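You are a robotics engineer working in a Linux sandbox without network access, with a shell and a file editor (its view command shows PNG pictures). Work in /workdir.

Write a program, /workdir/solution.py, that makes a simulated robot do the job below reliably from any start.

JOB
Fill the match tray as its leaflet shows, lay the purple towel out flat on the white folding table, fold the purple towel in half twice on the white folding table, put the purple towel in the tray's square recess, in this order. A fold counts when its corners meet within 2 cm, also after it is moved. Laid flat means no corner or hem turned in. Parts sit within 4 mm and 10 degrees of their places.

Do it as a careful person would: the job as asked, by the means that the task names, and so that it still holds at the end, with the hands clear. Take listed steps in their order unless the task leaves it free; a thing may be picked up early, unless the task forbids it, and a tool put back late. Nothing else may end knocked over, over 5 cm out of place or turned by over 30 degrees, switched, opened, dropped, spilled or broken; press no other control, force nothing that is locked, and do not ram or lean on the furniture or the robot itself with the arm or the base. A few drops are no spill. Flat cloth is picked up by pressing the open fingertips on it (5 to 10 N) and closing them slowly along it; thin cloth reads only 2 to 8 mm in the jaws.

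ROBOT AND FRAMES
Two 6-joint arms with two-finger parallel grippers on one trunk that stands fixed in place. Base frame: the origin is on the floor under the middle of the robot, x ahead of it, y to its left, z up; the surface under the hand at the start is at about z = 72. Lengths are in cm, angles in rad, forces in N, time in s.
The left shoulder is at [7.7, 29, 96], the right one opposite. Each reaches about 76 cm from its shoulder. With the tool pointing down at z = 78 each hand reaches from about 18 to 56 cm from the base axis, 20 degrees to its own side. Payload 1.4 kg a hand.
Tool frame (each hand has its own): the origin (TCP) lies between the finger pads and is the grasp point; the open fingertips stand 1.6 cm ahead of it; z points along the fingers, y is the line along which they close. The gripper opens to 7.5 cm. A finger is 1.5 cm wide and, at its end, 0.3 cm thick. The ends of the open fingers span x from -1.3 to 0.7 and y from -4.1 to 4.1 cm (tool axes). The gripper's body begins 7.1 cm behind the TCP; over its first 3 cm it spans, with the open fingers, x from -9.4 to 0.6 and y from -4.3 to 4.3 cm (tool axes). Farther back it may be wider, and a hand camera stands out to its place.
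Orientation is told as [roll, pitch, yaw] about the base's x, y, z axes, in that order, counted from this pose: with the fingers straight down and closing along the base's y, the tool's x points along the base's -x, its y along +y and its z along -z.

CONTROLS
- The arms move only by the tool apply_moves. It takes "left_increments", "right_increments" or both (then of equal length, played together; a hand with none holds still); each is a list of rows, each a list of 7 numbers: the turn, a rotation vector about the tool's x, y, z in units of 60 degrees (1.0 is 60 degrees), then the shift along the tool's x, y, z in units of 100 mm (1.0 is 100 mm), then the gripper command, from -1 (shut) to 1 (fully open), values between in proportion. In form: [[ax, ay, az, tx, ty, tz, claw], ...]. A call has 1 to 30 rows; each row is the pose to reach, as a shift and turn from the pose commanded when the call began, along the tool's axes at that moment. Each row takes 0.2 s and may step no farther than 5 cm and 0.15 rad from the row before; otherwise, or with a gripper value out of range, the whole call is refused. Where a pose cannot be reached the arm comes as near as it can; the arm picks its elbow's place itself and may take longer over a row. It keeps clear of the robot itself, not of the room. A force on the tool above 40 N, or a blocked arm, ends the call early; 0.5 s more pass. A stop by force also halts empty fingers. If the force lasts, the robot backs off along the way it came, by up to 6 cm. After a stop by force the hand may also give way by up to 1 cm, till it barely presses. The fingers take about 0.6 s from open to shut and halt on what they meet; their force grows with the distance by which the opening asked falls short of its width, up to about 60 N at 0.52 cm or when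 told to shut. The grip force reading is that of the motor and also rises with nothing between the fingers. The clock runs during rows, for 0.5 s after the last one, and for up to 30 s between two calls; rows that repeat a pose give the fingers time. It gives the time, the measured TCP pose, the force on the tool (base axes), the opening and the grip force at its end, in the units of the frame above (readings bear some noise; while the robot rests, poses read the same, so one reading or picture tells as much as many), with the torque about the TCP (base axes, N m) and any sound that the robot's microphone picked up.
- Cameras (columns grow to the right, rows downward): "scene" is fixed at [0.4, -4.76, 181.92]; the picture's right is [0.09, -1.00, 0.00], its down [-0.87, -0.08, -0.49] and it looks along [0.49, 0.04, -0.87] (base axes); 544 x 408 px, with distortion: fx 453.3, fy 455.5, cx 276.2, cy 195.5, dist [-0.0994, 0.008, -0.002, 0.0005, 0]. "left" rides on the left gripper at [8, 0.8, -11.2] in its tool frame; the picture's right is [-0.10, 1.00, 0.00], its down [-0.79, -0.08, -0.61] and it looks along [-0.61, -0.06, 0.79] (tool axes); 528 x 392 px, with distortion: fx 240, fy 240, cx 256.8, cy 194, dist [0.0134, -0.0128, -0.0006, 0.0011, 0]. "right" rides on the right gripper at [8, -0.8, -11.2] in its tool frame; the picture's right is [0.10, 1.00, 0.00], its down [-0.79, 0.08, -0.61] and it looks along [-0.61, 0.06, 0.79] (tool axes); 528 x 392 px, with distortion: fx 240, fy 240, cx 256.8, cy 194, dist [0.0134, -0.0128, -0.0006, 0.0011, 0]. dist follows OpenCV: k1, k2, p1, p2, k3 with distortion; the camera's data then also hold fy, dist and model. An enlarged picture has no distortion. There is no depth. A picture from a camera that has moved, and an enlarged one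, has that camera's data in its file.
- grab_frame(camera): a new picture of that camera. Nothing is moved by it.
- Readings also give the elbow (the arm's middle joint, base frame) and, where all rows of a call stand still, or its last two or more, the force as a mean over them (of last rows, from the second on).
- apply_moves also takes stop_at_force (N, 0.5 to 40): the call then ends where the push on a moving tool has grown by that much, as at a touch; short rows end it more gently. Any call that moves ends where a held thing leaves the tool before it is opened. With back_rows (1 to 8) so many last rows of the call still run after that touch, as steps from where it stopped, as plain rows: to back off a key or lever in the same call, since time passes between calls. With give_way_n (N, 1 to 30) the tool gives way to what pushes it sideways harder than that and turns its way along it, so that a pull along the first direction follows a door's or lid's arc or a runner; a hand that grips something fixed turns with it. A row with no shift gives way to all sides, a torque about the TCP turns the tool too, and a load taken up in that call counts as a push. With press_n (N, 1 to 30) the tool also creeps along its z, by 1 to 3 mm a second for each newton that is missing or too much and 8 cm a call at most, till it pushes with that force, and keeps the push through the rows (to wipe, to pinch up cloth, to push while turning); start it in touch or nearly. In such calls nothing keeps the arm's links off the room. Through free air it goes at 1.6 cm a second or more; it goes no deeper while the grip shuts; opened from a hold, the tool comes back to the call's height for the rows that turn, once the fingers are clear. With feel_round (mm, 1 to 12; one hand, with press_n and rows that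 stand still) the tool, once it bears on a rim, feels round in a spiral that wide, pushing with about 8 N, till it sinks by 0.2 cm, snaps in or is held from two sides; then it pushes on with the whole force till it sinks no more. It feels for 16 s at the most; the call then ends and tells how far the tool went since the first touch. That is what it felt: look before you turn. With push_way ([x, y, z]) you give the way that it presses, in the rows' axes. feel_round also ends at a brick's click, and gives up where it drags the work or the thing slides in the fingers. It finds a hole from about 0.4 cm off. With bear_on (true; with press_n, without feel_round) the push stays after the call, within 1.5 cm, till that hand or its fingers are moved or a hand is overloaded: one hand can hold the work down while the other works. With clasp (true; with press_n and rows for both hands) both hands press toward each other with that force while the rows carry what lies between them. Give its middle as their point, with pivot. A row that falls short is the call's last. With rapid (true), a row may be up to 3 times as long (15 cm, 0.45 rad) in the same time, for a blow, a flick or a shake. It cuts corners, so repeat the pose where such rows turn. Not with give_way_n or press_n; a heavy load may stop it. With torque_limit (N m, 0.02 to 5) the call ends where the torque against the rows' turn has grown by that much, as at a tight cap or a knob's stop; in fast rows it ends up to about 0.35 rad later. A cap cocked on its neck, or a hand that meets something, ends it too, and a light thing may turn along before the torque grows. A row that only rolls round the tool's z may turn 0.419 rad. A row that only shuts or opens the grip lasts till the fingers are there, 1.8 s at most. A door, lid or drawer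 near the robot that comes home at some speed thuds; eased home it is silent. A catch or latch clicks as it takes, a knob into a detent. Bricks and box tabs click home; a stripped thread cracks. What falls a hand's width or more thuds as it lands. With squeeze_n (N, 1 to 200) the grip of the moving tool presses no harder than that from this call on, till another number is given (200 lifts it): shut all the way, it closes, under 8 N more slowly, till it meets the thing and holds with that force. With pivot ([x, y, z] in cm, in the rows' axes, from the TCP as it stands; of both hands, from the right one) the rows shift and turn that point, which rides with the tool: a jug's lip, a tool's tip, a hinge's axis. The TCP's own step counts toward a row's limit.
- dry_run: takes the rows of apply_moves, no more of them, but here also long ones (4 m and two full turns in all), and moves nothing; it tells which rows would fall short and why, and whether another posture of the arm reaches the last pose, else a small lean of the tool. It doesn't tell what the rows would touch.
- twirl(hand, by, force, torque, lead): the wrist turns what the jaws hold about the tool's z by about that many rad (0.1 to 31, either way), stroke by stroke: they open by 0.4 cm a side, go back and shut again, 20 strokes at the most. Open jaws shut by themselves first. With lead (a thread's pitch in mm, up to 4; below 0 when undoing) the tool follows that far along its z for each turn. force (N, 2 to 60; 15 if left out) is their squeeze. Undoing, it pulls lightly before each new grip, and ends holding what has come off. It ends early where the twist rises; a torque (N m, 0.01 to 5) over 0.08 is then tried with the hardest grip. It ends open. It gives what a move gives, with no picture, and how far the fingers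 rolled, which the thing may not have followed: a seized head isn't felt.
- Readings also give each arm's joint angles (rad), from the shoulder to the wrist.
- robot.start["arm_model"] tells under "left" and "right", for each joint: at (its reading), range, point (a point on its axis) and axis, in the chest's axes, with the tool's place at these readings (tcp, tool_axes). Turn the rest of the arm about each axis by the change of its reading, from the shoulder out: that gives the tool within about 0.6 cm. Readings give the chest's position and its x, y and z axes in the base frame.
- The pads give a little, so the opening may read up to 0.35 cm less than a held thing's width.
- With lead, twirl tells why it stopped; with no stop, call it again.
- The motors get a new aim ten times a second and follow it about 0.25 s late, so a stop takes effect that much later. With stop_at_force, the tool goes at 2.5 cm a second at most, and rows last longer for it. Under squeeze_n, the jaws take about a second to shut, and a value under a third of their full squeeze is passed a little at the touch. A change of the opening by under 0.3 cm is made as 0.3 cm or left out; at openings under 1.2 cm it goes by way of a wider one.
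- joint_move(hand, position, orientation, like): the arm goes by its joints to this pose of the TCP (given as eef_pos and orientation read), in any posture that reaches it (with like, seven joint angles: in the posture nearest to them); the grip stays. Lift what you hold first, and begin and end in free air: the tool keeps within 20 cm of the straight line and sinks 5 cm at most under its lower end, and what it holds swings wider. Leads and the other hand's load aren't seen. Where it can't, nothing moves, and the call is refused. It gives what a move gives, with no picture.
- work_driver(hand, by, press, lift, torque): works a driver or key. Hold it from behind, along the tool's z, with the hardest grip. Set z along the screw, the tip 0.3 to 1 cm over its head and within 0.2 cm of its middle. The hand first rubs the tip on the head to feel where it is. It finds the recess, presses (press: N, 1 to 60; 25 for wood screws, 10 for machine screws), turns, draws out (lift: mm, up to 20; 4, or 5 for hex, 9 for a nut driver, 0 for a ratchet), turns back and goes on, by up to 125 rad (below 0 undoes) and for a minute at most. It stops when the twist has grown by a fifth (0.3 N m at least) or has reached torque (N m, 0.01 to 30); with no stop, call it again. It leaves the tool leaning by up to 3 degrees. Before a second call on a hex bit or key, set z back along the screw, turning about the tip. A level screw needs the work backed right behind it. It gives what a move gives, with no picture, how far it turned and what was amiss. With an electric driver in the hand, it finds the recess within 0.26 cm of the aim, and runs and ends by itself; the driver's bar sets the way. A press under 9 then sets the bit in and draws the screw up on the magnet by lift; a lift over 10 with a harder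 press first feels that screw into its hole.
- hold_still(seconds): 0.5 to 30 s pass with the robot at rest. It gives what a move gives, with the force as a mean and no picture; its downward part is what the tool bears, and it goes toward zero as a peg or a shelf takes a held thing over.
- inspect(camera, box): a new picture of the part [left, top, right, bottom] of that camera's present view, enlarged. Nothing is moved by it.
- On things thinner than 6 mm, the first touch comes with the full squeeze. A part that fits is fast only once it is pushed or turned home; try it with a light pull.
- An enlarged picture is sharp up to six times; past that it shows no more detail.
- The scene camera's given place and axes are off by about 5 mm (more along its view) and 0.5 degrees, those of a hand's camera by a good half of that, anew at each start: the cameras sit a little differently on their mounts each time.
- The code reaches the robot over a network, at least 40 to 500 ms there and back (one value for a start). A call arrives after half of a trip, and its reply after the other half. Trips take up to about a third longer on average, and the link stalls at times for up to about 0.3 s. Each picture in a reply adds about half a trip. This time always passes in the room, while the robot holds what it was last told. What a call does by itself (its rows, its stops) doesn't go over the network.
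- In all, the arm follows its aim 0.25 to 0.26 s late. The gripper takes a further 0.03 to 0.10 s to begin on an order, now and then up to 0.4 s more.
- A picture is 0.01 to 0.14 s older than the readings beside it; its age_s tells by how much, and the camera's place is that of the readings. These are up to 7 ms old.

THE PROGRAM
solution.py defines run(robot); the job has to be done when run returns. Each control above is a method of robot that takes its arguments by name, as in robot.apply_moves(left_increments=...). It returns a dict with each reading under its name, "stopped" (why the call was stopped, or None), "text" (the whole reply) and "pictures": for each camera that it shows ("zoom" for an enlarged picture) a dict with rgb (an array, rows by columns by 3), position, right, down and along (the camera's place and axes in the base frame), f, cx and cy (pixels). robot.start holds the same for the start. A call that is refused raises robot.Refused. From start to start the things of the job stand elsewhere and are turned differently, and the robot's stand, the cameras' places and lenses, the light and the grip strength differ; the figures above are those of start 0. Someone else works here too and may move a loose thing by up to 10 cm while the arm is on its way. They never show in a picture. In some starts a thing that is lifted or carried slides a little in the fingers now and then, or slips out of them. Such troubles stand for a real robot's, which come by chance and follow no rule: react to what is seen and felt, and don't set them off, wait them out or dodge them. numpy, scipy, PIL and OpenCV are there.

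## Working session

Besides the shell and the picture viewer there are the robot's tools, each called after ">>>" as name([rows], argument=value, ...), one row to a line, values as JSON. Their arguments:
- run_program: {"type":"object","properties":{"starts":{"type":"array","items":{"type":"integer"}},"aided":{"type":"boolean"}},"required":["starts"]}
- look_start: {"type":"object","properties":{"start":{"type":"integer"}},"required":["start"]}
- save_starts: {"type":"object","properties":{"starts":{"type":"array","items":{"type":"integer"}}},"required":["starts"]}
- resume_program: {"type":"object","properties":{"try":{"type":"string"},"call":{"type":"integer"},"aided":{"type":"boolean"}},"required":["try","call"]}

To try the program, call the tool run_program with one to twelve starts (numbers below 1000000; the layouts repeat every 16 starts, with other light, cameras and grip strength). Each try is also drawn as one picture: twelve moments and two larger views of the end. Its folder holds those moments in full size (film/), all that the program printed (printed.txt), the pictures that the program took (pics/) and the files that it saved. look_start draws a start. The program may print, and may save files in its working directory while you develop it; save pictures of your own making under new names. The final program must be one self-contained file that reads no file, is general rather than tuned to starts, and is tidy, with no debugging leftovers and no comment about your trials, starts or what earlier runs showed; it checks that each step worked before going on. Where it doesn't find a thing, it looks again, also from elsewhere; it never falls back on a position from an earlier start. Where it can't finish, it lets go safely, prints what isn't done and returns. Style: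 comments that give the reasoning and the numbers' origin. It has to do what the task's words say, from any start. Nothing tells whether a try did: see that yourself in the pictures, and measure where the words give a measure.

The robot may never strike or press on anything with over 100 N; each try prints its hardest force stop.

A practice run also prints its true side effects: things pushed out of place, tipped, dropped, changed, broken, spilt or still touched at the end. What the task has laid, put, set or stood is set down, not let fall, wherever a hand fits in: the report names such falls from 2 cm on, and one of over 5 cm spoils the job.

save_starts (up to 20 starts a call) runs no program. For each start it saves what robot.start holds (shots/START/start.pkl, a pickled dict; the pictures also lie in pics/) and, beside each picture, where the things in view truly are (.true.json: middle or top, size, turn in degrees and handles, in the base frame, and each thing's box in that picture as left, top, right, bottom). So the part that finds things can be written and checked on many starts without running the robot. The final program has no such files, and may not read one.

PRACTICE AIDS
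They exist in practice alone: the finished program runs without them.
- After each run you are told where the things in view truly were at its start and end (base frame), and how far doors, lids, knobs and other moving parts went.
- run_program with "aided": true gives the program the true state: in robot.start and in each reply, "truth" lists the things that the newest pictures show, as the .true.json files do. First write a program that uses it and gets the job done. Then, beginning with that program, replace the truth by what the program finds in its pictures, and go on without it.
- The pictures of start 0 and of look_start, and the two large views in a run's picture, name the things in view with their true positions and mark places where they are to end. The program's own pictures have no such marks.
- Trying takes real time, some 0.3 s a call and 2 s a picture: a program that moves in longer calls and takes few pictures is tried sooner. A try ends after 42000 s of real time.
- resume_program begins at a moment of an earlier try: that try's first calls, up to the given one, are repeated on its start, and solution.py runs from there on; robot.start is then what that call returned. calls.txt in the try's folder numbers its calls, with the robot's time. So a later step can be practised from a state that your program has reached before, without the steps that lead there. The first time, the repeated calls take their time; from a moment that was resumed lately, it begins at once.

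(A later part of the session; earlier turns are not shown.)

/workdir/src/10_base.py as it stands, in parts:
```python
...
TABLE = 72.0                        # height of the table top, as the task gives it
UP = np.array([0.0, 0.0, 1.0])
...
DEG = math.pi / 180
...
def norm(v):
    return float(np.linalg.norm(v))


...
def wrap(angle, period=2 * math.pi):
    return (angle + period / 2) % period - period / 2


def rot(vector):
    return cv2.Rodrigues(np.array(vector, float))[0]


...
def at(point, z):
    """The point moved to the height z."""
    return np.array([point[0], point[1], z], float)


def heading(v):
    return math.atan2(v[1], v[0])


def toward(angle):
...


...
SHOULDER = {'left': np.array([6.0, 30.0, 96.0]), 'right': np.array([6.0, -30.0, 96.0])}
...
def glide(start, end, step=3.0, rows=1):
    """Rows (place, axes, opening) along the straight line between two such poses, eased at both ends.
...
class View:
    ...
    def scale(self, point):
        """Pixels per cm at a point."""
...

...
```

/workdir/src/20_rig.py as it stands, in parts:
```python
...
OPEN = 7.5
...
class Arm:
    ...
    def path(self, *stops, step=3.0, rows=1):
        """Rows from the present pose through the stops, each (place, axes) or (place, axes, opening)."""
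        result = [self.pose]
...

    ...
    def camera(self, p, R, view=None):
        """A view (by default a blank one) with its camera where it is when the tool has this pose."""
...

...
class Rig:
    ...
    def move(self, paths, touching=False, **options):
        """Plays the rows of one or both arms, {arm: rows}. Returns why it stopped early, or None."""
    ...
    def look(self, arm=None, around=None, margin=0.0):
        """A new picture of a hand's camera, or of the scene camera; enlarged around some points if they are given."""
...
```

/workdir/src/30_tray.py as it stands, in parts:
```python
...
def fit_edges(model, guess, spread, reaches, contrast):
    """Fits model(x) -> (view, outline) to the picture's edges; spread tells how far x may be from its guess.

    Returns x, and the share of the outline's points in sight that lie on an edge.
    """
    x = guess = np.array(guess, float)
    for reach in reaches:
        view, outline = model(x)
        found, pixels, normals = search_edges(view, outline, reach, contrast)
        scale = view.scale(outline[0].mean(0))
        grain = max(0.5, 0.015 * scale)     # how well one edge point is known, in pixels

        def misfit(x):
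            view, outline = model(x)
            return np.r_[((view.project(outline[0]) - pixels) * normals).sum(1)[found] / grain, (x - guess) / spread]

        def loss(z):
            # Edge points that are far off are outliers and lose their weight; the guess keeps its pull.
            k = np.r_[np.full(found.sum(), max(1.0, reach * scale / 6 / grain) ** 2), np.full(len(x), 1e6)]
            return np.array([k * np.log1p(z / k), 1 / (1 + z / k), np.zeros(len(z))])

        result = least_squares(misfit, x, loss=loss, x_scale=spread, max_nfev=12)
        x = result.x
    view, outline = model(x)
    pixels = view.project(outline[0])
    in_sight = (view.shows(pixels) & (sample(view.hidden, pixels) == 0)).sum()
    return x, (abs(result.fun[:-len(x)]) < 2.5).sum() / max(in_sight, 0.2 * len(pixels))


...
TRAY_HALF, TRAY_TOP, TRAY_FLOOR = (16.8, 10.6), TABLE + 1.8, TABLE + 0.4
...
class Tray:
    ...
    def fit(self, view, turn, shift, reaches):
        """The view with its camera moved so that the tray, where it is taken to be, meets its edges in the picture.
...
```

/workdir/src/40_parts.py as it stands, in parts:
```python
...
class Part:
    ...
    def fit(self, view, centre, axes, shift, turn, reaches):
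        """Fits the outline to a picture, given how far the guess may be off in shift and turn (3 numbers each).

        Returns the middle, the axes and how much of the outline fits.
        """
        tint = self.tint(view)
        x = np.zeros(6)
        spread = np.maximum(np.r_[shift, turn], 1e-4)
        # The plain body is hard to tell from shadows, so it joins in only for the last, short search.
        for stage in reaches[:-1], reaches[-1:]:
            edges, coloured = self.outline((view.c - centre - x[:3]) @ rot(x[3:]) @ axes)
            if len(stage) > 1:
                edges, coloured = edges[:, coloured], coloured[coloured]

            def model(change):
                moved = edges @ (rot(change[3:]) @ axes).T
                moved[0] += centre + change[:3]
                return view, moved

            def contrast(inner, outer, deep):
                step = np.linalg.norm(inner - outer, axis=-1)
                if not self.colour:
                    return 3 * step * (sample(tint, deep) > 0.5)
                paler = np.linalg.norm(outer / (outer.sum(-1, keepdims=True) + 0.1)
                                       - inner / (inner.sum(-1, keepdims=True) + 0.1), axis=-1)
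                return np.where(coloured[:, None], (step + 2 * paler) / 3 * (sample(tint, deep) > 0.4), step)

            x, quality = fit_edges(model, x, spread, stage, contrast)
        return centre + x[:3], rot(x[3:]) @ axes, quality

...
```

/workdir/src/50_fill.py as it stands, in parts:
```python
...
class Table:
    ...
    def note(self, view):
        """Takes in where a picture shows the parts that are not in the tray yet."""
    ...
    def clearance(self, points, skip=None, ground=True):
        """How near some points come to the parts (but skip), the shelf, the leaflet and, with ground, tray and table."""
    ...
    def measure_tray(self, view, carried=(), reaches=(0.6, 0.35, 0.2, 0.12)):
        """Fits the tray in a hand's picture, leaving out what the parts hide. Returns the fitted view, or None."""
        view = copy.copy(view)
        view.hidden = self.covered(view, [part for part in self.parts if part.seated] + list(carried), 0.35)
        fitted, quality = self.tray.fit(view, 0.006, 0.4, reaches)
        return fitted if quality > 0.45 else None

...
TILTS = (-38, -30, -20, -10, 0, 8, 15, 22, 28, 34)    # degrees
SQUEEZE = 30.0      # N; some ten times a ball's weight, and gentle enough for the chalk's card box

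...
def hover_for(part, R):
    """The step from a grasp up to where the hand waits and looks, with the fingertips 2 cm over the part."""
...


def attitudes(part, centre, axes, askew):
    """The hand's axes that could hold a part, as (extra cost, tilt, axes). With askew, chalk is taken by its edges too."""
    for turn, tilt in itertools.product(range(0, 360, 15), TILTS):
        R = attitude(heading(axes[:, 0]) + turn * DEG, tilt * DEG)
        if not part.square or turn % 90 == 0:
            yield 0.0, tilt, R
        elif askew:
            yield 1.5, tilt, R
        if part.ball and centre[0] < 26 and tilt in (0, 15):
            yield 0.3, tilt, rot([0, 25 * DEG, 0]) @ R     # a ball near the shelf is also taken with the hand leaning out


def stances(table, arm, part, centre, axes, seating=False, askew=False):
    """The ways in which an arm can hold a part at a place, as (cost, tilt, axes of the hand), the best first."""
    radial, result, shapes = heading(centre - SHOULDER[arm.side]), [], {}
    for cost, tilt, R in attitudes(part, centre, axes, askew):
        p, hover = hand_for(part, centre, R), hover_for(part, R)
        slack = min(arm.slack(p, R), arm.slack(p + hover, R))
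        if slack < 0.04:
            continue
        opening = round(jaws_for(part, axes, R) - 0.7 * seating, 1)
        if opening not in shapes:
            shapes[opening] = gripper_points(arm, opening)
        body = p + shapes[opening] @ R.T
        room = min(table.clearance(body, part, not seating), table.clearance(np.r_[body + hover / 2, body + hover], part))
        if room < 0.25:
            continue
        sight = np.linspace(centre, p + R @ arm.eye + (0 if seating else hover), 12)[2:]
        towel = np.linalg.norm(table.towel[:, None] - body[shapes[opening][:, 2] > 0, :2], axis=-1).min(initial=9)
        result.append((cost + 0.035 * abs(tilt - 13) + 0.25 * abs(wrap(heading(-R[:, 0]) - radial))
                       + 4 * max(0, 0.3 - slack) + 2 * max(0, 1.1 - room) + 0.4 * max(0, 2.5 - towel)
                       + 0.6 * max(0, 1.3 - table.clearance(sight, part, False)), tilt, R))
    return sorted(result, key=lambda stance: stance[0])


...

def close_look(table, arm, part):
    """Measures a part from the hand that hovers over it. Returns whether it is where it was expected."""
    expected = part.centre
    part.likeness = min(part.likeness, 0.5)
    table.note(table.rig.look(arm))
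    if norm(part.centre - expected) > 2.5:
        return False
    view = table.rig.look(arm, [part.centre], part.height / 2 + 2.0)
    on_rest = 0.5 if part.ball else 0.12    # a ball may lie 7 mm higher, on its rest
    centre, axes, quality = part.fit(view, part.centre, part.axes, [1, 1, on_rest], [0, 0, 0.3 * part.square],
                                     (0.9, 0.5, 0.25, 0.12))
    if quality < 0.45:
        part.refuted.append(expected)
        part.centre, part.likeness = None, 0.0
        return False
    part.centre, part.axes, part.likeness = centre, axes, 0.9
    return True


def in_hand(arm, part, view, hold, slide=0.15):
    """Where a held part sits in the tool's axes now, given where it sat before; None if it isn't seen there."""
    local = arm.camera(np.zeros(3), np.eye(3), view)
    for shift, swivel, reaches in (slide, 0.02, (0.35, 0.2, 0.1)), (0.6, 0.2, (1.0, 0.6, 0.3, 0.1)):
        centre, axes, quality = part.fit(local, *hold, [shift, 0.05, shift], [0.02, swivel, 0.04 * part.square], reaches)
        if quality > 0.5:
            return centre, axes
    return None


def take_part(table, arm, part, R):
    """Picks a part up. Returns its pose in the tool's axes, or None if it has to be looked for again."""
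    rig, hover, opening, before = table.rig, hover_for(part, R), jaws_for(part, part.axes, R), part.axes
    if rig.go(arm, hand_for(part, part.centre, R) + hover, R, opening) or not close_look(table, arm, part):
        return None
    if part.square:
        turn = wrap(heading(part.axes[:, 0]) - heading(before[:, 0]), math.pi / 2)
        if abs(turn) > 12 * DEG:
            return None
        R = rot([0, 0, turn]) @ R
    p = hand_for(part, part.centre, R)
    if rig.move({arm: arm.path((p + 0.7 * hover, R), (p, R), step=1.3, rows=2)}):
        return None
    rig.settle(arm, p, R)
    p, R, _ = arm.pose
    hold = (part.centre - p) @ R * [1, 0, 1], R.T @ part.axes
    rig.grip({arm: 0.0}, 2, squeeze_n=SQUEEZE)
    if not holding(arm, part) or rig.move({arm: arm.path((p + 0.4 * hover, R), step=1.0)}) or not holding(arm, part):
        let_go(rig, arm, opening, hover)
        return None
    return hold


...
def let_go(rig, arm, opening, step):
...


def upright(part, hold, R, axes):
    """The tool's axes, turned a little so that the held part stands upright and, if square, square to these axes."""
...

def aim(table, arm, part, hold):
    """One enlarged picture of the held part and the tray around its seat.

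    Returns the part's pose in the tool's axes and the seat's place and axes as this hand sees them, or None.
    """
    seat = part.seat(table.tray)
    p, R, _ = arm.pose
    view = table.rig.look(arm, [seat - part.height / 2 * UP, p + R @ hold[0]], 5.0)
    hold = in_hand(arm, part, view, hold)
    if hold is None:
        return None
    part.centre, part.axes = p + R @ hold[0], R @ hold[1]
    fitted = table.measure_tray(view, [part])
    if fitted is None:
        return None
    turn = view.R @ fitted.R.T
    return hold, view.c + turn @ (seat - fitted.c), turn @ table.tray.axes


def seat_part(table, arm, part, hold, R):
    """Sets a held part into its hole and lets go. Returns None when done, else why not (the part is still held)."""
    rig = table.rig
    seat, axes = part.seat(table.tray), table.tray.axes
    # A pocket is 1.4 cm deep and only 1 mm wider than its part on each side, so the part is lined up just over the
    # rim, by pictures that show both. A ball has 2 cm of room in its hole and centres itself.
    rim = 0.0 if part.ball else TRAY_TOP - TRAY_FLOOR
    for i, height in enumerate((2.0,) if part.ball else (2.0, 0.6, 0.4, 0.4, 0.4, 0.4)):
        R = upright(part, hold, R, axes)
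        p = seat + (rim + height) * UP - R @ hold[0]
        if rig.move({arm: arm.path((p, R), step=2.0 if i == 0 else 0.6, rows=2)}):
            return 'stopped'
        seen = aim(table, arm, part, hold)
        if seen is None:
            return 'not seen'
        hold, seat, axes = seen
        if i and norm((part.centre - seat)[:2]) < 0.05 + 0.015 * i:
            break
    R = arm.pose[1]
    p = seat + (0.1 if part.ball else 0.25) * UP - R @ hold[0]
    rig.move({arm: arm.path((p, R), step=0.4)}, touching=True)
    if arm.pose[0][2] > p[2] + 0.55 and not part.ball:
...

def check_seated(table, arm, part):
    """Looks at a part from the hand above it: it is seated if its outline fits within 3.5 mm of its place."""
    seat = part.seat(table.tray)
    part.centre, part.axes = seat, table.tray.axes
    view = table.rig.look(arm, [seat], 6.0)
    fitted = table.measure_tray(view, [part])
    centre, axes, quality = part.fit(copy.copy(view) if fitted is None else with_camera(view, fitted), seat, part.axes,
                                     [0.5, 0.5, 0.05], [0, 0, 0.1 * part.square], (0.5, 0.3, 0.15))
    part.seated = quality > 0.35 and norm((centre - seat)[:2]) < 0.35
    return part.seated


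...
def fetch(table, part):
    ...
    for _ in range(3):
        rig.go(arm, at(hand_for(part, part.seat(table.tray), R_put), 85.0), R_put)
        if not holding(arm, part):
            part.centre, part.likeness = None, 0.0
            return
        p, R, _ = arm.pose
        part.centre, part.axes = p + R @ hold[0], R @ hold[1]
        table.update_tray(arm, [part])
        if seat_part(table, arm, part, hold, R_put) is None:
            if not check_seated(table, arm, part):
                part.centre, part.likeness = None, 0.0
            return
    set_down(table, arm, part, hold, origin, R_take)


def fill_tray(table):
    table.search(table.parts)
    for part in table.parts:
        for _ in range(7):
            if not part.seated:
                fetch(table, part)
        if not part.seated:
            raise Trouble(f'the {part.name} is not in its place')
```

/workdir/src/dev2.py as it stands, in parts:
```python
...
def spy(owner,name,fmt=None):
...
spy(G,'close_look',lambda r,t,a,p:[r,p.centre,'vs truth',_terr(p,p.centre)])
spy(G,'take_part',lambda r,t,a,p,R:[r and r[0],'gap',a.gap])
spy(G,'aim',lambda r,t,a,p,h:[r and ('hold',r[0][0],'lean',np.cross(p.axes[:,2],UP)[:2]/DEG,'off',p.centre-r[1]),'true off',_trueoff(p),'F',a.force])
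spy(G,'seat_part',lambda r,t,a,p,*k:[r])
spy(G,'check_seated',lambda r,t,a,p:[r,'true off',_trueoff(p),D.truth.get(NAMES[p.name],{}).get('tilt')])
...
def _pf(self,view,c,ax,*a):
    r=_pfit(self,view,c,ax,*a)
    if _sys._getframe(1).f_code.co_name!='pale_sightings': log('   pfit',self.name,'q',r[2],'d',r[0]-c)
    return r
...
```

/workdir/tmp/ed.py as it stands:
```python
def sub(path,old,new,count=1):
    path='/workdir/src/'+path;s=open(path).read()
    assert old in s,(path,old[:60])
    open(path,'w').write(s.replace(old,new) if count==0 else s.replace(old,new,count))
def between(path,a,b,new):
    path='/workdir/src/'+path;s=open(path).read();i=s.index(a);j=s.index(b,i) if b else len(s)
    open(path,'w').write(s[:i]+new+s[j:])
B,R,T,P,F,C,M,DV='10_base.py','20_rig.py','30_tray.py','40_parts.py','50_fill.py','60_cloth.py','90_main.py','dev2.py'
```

```bash
cd /workdir; python3 - <<'E'
exec(open('/workdir/tmp/ed.py').read())
sub(T,"max(in_sight, 0.2 * len(pixels))","max(in_sight, min(0.3 * len(pixels), 36))")
sub(F,'''SQUEEZE = 30.0 ''','''LEAN = 11 * DEG     # a part goes into its pocket leaning so, which puts its low edge 3 to 6 mm ahead of the high one
SQUEEZE = 30.0 ''')
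sub(F,'''def attitudes(part''','''def low_side(arm, part, seat, axes):
    """The side of its pocket toward which a part leans as it goes in: the arm's side, for chalk the nearest corner."""
    way = heading(SHOULDER[arm.side] - seat)
    return toward(way + part.square * wrap(heading(axes[:, 0]) + math.pi / 4 - way, math.pi / 2))


def attitudes(part''')
sub(F,'''        if room < 0.25:
            continue
''','''        if seating and not part.ball:
            lean, foot = rot(LEAN * np.cross(UP, low_side(arm, part, centre, axes))), at(centre, TRAY_FLOOR)
            room = min(room, table.clearance(at(centre, TRAY_TOP - 0.5) + (body - foot) @ lean.T, part, False))
            slack = min(slack, arm.slack(at(centre, TRAY_TOP) + lean @ (p - foot), lean @ R))
        if room < 0.25 or slack < 0.04:
            continue
''')
between(F,'def close_look(','def take_part(','''def close_look(table, arm, part):
    """Measures a part from the hand that hovers over it. Returns whether it lies still, where it was expected."""
    expected, part.likeness = part.centre, 0.0
    table.note(table.rig.look(arm))
    seen = part.likeness > 0.55
    if norm((part.centre - expected)[:2]) > 1.8:
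        return False
    view = table.rig.look(arm, [part.centre], part.height / 2 + 2.0)
    on_rest = 0.5 if part.ball else 0.005   # a ball may lie 7 mm higher, on its rest
    centre, axes, quality = part.fit(view, at(part.centre, TABLE + part.height / 2), part.axes, [1, 1, on_rest],
                                     [0, 0, 0.3 * part.square], (0.9, 0.5, 0.25, 0.12))
    if quality < (0.2 if seen else 0.55):
        part.refuted.append(expected)
        part.centre, part.likeness = None, 0.0
        return False
    moving = seen and norm((centre - part.centre)[:2]) > 1.0
    part.centre, part.axes, part.likeness = centre, axes, 0.9
    return not moving


def in_hand(arm, part, view, hold):
    """Where a held part sits in the tool's axes now, given where it sat before; None if it isn't seen there.

    One picture tells little about depth. So the part keeps its height in the jaws unless only a slip explains the picture.
    """
    local = arm.camera(np.zeros(3), np.eye(3), view)
    for places, spread, swivel, enough in (((0, 0), (0.2, 0), (-0.2, 0)), 0.003, 0.01, 0.7), (SLIPS, 0.05, 0.1, 0.55):
        centre, axes, quality = max((part.fit(local, hold[0] + [x, 0, z], hold[1], [0.15, 0.03, spread],
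                                              [0.005, swivel, 0.02 * part.square], (0.2, 0.12, 0.1)) for x, z in places),
                                    key=lambda fit: fit[2] - 0.15 * norm(fit[0] - hold[0]))
        if quality > enough:
            return centre, axes
    return None


''')
sub(F,'''SQUEEZE = 30.0 ''','''SLIPS = list(itertools.product((-0.7, -0.35, 0, 0.35, 0.7), (0, 0.5)))     # where a part may have slid, tool x and z
SQUEEZE = 30.0 ''')
between(F,'def aim(','def check_seated(','''def aim(table, arm, part, hold):
    """One enlarged picture of the held part and the tray around its seat.

    Returns the part's pose in the tool's axes, and the seat's place and axes as this hand sees them.
    """
    seat = part.seat(table.tray)
    p, R, _ = arm.pose
    view = table.rig.look(arm, [seat - part.height / 2 * UP, p + R @ hold[0]], 5.0)
    hold = in_hand(arm, part, view, hold) or hold
    part.centre, part.axes = p + R @ hold[0], R @ hold[1]
    fitted = table.measure_tray(view, [part]) or view
    turn = view.R @ fitted.R.T
    return hold, view.c + turn @ (seat - fitted.c), turn @ table.tray.axes


def seat_ball(table, arm, part, hold, R):
    """Lowers a ball into its hole, where it has 2 cm of room and centres itself. Returns whether it got there."""
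    p = part.seat(table.tray) - R @ hold[0]
    return not table.rig.move({arm: arm.path((p + 2 * UP, R), step=2.0) + glide((p + 2 * UP, R, 0), (p, R, 0), 0.5)})


def seat_in_pocket(table, arm, part, hold, R):
    """Puts a held part into its pocket. Returns whether it has reached the pocket's floor.

    A pocket is only 1 mm wider on each side, less than the joints' friction lets the arm aim. So the part leans, dips
    its low edge in well clear of the wall, is slid against that wall, which lines it up, and is righted as it sinks.
    The arm gives 2 N for each cm that it is held back, so none of this presses with more than 3 N.
    """
    rig = table.rig
    seat, axes = part.seat(table.tray), table.tray.axes
    low = low_side(arm, part, seat, axes)

    def pose(lean, shift, height):
        """With the part's foot shifted toward the low side, and that high over the pocket's rim."""
        leaning = rot(lean * np.cross(UP, low)) @ upright(part, hold, R, axes)
        foot = seat + shift * (1.3 if part.square else 1) * low + (TRAY_TOP - TRAY_FLOOR - part.height / 2 + height) * UP
        return foot - leaning @ (hold[0] - part.height / 2 * hold[1][:, 2]), leaning

    for step in 2.0, 0.7:
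        before = pose(LEAN, -0.35, 1.3)
        if rig.move({arm: arm.path(before, step=step, rows=2)}):
            return False
        hold, seat, axes = aim(table, arm, part, hold)
        if norm(pose(LEAN, -0.35, 1.3)[0] - before[0]) < 0.4:
            break
    floor = TRAY_FLOOR - TRAY_TOP
    rig.move({arm: arm.path(pose(LEAN, -0.35, 0.55), pose(LEAN, -0.35, -0.35), pose(LEAN, 0.7, -0.65), pose(0, 0.55, -1.0),
                            pose(0, 0.1, floor - 0.35), step=0.4, rows=3)}, touching=True)
    return arm.pose[0][2] < pose(0, 0, floor + 0.6)[0][2]


''')
sub(F,'''        if seat_part(table, arm, part, hold, R_put) is None:
''','''        if (seat_ball if part.ball else seat_in_pocket)(table, arm, part, hold, R_put):
            let_go(rig, arm, min(OPEN, arm.gap + 1.0), 1.2 * hover_for(part, R_put))
''')
sub(F,"for _ in range(7):\n            if not part.seated:","for _ in range(10):\n            if not part.seated:")
sub(F,"        return fitted if quality > 0.45 else None","        return fitted if quality > 0.55 else None")
sub(P,'''        tint = self.tint(view)
        x = np.zeros(6)
''','''        tint = self.tint(view)
        if self.ball and self.colour:   # a glossy ball's rim mirrors the table and loses its colour
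            tint = cv2.dilate(tint, np.ones((2 * round(0.3 * view.scale(centre)) + 1,) * 2, np.uint8))
        x = np.zeros(6)
''')
sub(DV,"spy(G,'seat_part',lambda r,t,a,p,*k:[r])","spy(G,'seat_in_pocket',lambda r,t,a,p,*k:[r,a.pose[0],'F',a.force])")
sub(DV,"""    if _sys._getframe(1).f_code.co_name!='pale_sightings':""","""    if _sys._getframe(1).f_code.co_name not in('pale_sightings','<genexpr>'):""")
sub(DV,"spy(G,'take_part'","spy(G,'in_hand',lambda r,a,p,v,h:[r and r[0]-h[0]])\nspy(G,'take_part'")
E
python3 tmp/t9.py | awk 'NR%3==0'; cat tmp/t7.py; python3 tmp/t7.py 2>&1 | cut -c1-220
```

```text
60 hold [-0.02 -0.04  2.36] q 1.00 err [ 0.13 -0.05 -0.27] kin err [0.03 0.25 0.25]
69 hold [ 0.05 -0.04  2.24] q 1.00 err [ 0.04 -0.03 -0.13] kin err [0.01 0.28 0.18]
81 hold [ 0.   -0.05  2.44] q 1.00 err [ 0.1  -0.03 -0.26] kin err [0.01 0.23 0.13]
90 hold [ 0.04 -0.05  2.37] q 1.00 err [ 0.09 -0.02 -0.21] kin err [0.09 0.27 0.22]
102 hold [ 0.04 -0.04  2.23] q 0.98 err [ 0.07 -0.06 -0.22] kin err [-0.    0.25  0.12]
111 hold [-0.04 -0.05  2.37] q 1.00 err [ 0.19  0.02 -0.33] kin err [0.08 0.22 0.22]
119 hold [-0.02 -0.06  1.96] q 0.83 err [ 0.09  0.13 -0.14] kin err [0.11 0.18 0.05]
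125 hold [-0.01 -0.06  2.19] q 0.85 err [ 0.11  0.24 -0.17] kin err [0.14 0.04 0.03]
133 hold [ 0.15 -0.06  2.24] q 0.84 err [ 0.1   0.17 -0.16] kin err [0.16 0.04 0.08]
138 hold [ 0.08 -0.06  2.37] q 0.95 err [ 0.03  0.23 -0.03] kin err [ 0.16  0.27 -0.09]
146 hold [ 0.56 -0.01  1.8 ] q 0.83 err [ 0.02 -0.36  0.19] kin err [0.12 0.07 0.01]
152 hold [ 0.26 -0.05  2.02] q 0.97 err [0.07 0.04 0.07] kin err [ 0.12  0.3  -0.1 ]
160 hold [ 0.37 -0.06  2.34] q 0.81 err [ 0.12  0.29 -0.27] kin err [0.1  0.03 0.02]
exec(open('/workdir/tmp/lib.py').read())
for s in (2,3,5,7,8,11,12):
    rig=rig_of(s);T=truth(s);tt=T['wooden match tray'];tray=Tray(*tt['centre'][:2],(tt['yaw']+90)*DEG);tb=Table(rig,tray)
    v=rig.scene;tb.chart,tb.room=bare_table(v);tb.towel=tb.chart.xy[::3,::3][tb.chart.draw(v,purple(v),73.5)[::3,::3]>.5]
    for p in tb.parts: t=T[NAMES[p.name]];p.centre=np.array(t['centre']);p.axes=rot([0,0,t['yaw']*DEG])
    o='%2d '%s;t0=time.time()
    for p in tb.parts:
        try:
            r=plan(tb,p);o+='%s %s%.1f %d/%d>%d%s|'%(p.name[:2],r[1].side[0],r[0],heading(-r[2][:,0])/DEG,round(math.asin(-r[2][2,0])/DEG),heading(-r[3][:,0])/DEG,'' if r[4] is None else ' RELAY(%d,%d)'%tuple(r[4][:2]))
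        except TypeError as e: o+=p.name[:2]+' NONE|'
        p.centre,p.axes,p.seated=p.seat(tray),tray.axes,True
    print(o,round(time.time()-t0,1))
 2 wh l0.6 15/15>-14|re l2.7 0/15>-14|ye NONE|bl l2.2 -73/34>-45|gr NONE|ti NONE|pi NONE|sh NONE| 7.7
 3 wh r0.4 70/22>29|re r2.7 0/-25>59|ye r0.4 60/15>59|bl NONE|gr r2.9 42/22>90|ti l2.0 -43/15>-56 RELAY(28,14)|pi r2.7 58/-20>-75|sh r0.9 55/15>-45| 4.0
 5 wh r0.2 15/15>0|re r1.7 47/-17>-59|ye r0.4 48/15>-59|bl NONE|gr r1.3 60/0>-90|ti r0.4 21/15>-45|pi r0.8 45/15>90|sh r0.9 10/8>-45| 2.8
 7 wh r3.4 -22/-38>0|re NONE|ye r0.4 63/15>-59|bl r0.6 31/15>-90|gr r0.6 44/15>90|ti r0.4 40/15>-45|pi r0.8 25/15>90|sh r0.9 26/8>-45| 3.5
 8 wh r0.6 52/28>0|re r1.7 47/-17>-59|ye r0.3 20/15>-59|bl r1.1 6/8>0|gr r1.8 116/22>90|ti r0.4 18/15>-45|pi r1.0 70/15>90|sh r0.9 52/8>-45| 1.5
11 wh r0.2 44/15>29|re r3.0 -1/-25>59|ye r0.4 59/15>59|bl r1.4 52/22>90|gr l6.9 -64/-20>45 RELAY(43,8)|ti r0.4 42/15>-45|pi r0.6 32/15>90|sh r0.6 33/8>-45| 2.8
12 wh r0.2 22/15>0|re r2.3 16/-30>-59|ye r0.3 35/15>-59|bl r0.5 22/8>0|gr r1.5 -74/15>90|ti r0.4 31/15>-45|pi r1.1 76/8>-75|sh r1.1 -19/8>-45| 1.5
```

```bash
cd /workdir && ls && wc -l src/* && cat build.sh
```

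```text
build.sh
pics
runs
shots
solution.py
src
start0
tmp
  219 src/10_base.py
  302 src/20_rig.py
  343 src/30_tray.py
  187 src/40_parts.py
  464 src/50_fill.py
  111 src/base.py
   46 src/dev.py
   80 src/dev2.py
 1752 total
#!/bin/bash
# usage: build.sh files...
cat "$@" > /workdir/solution.py
```

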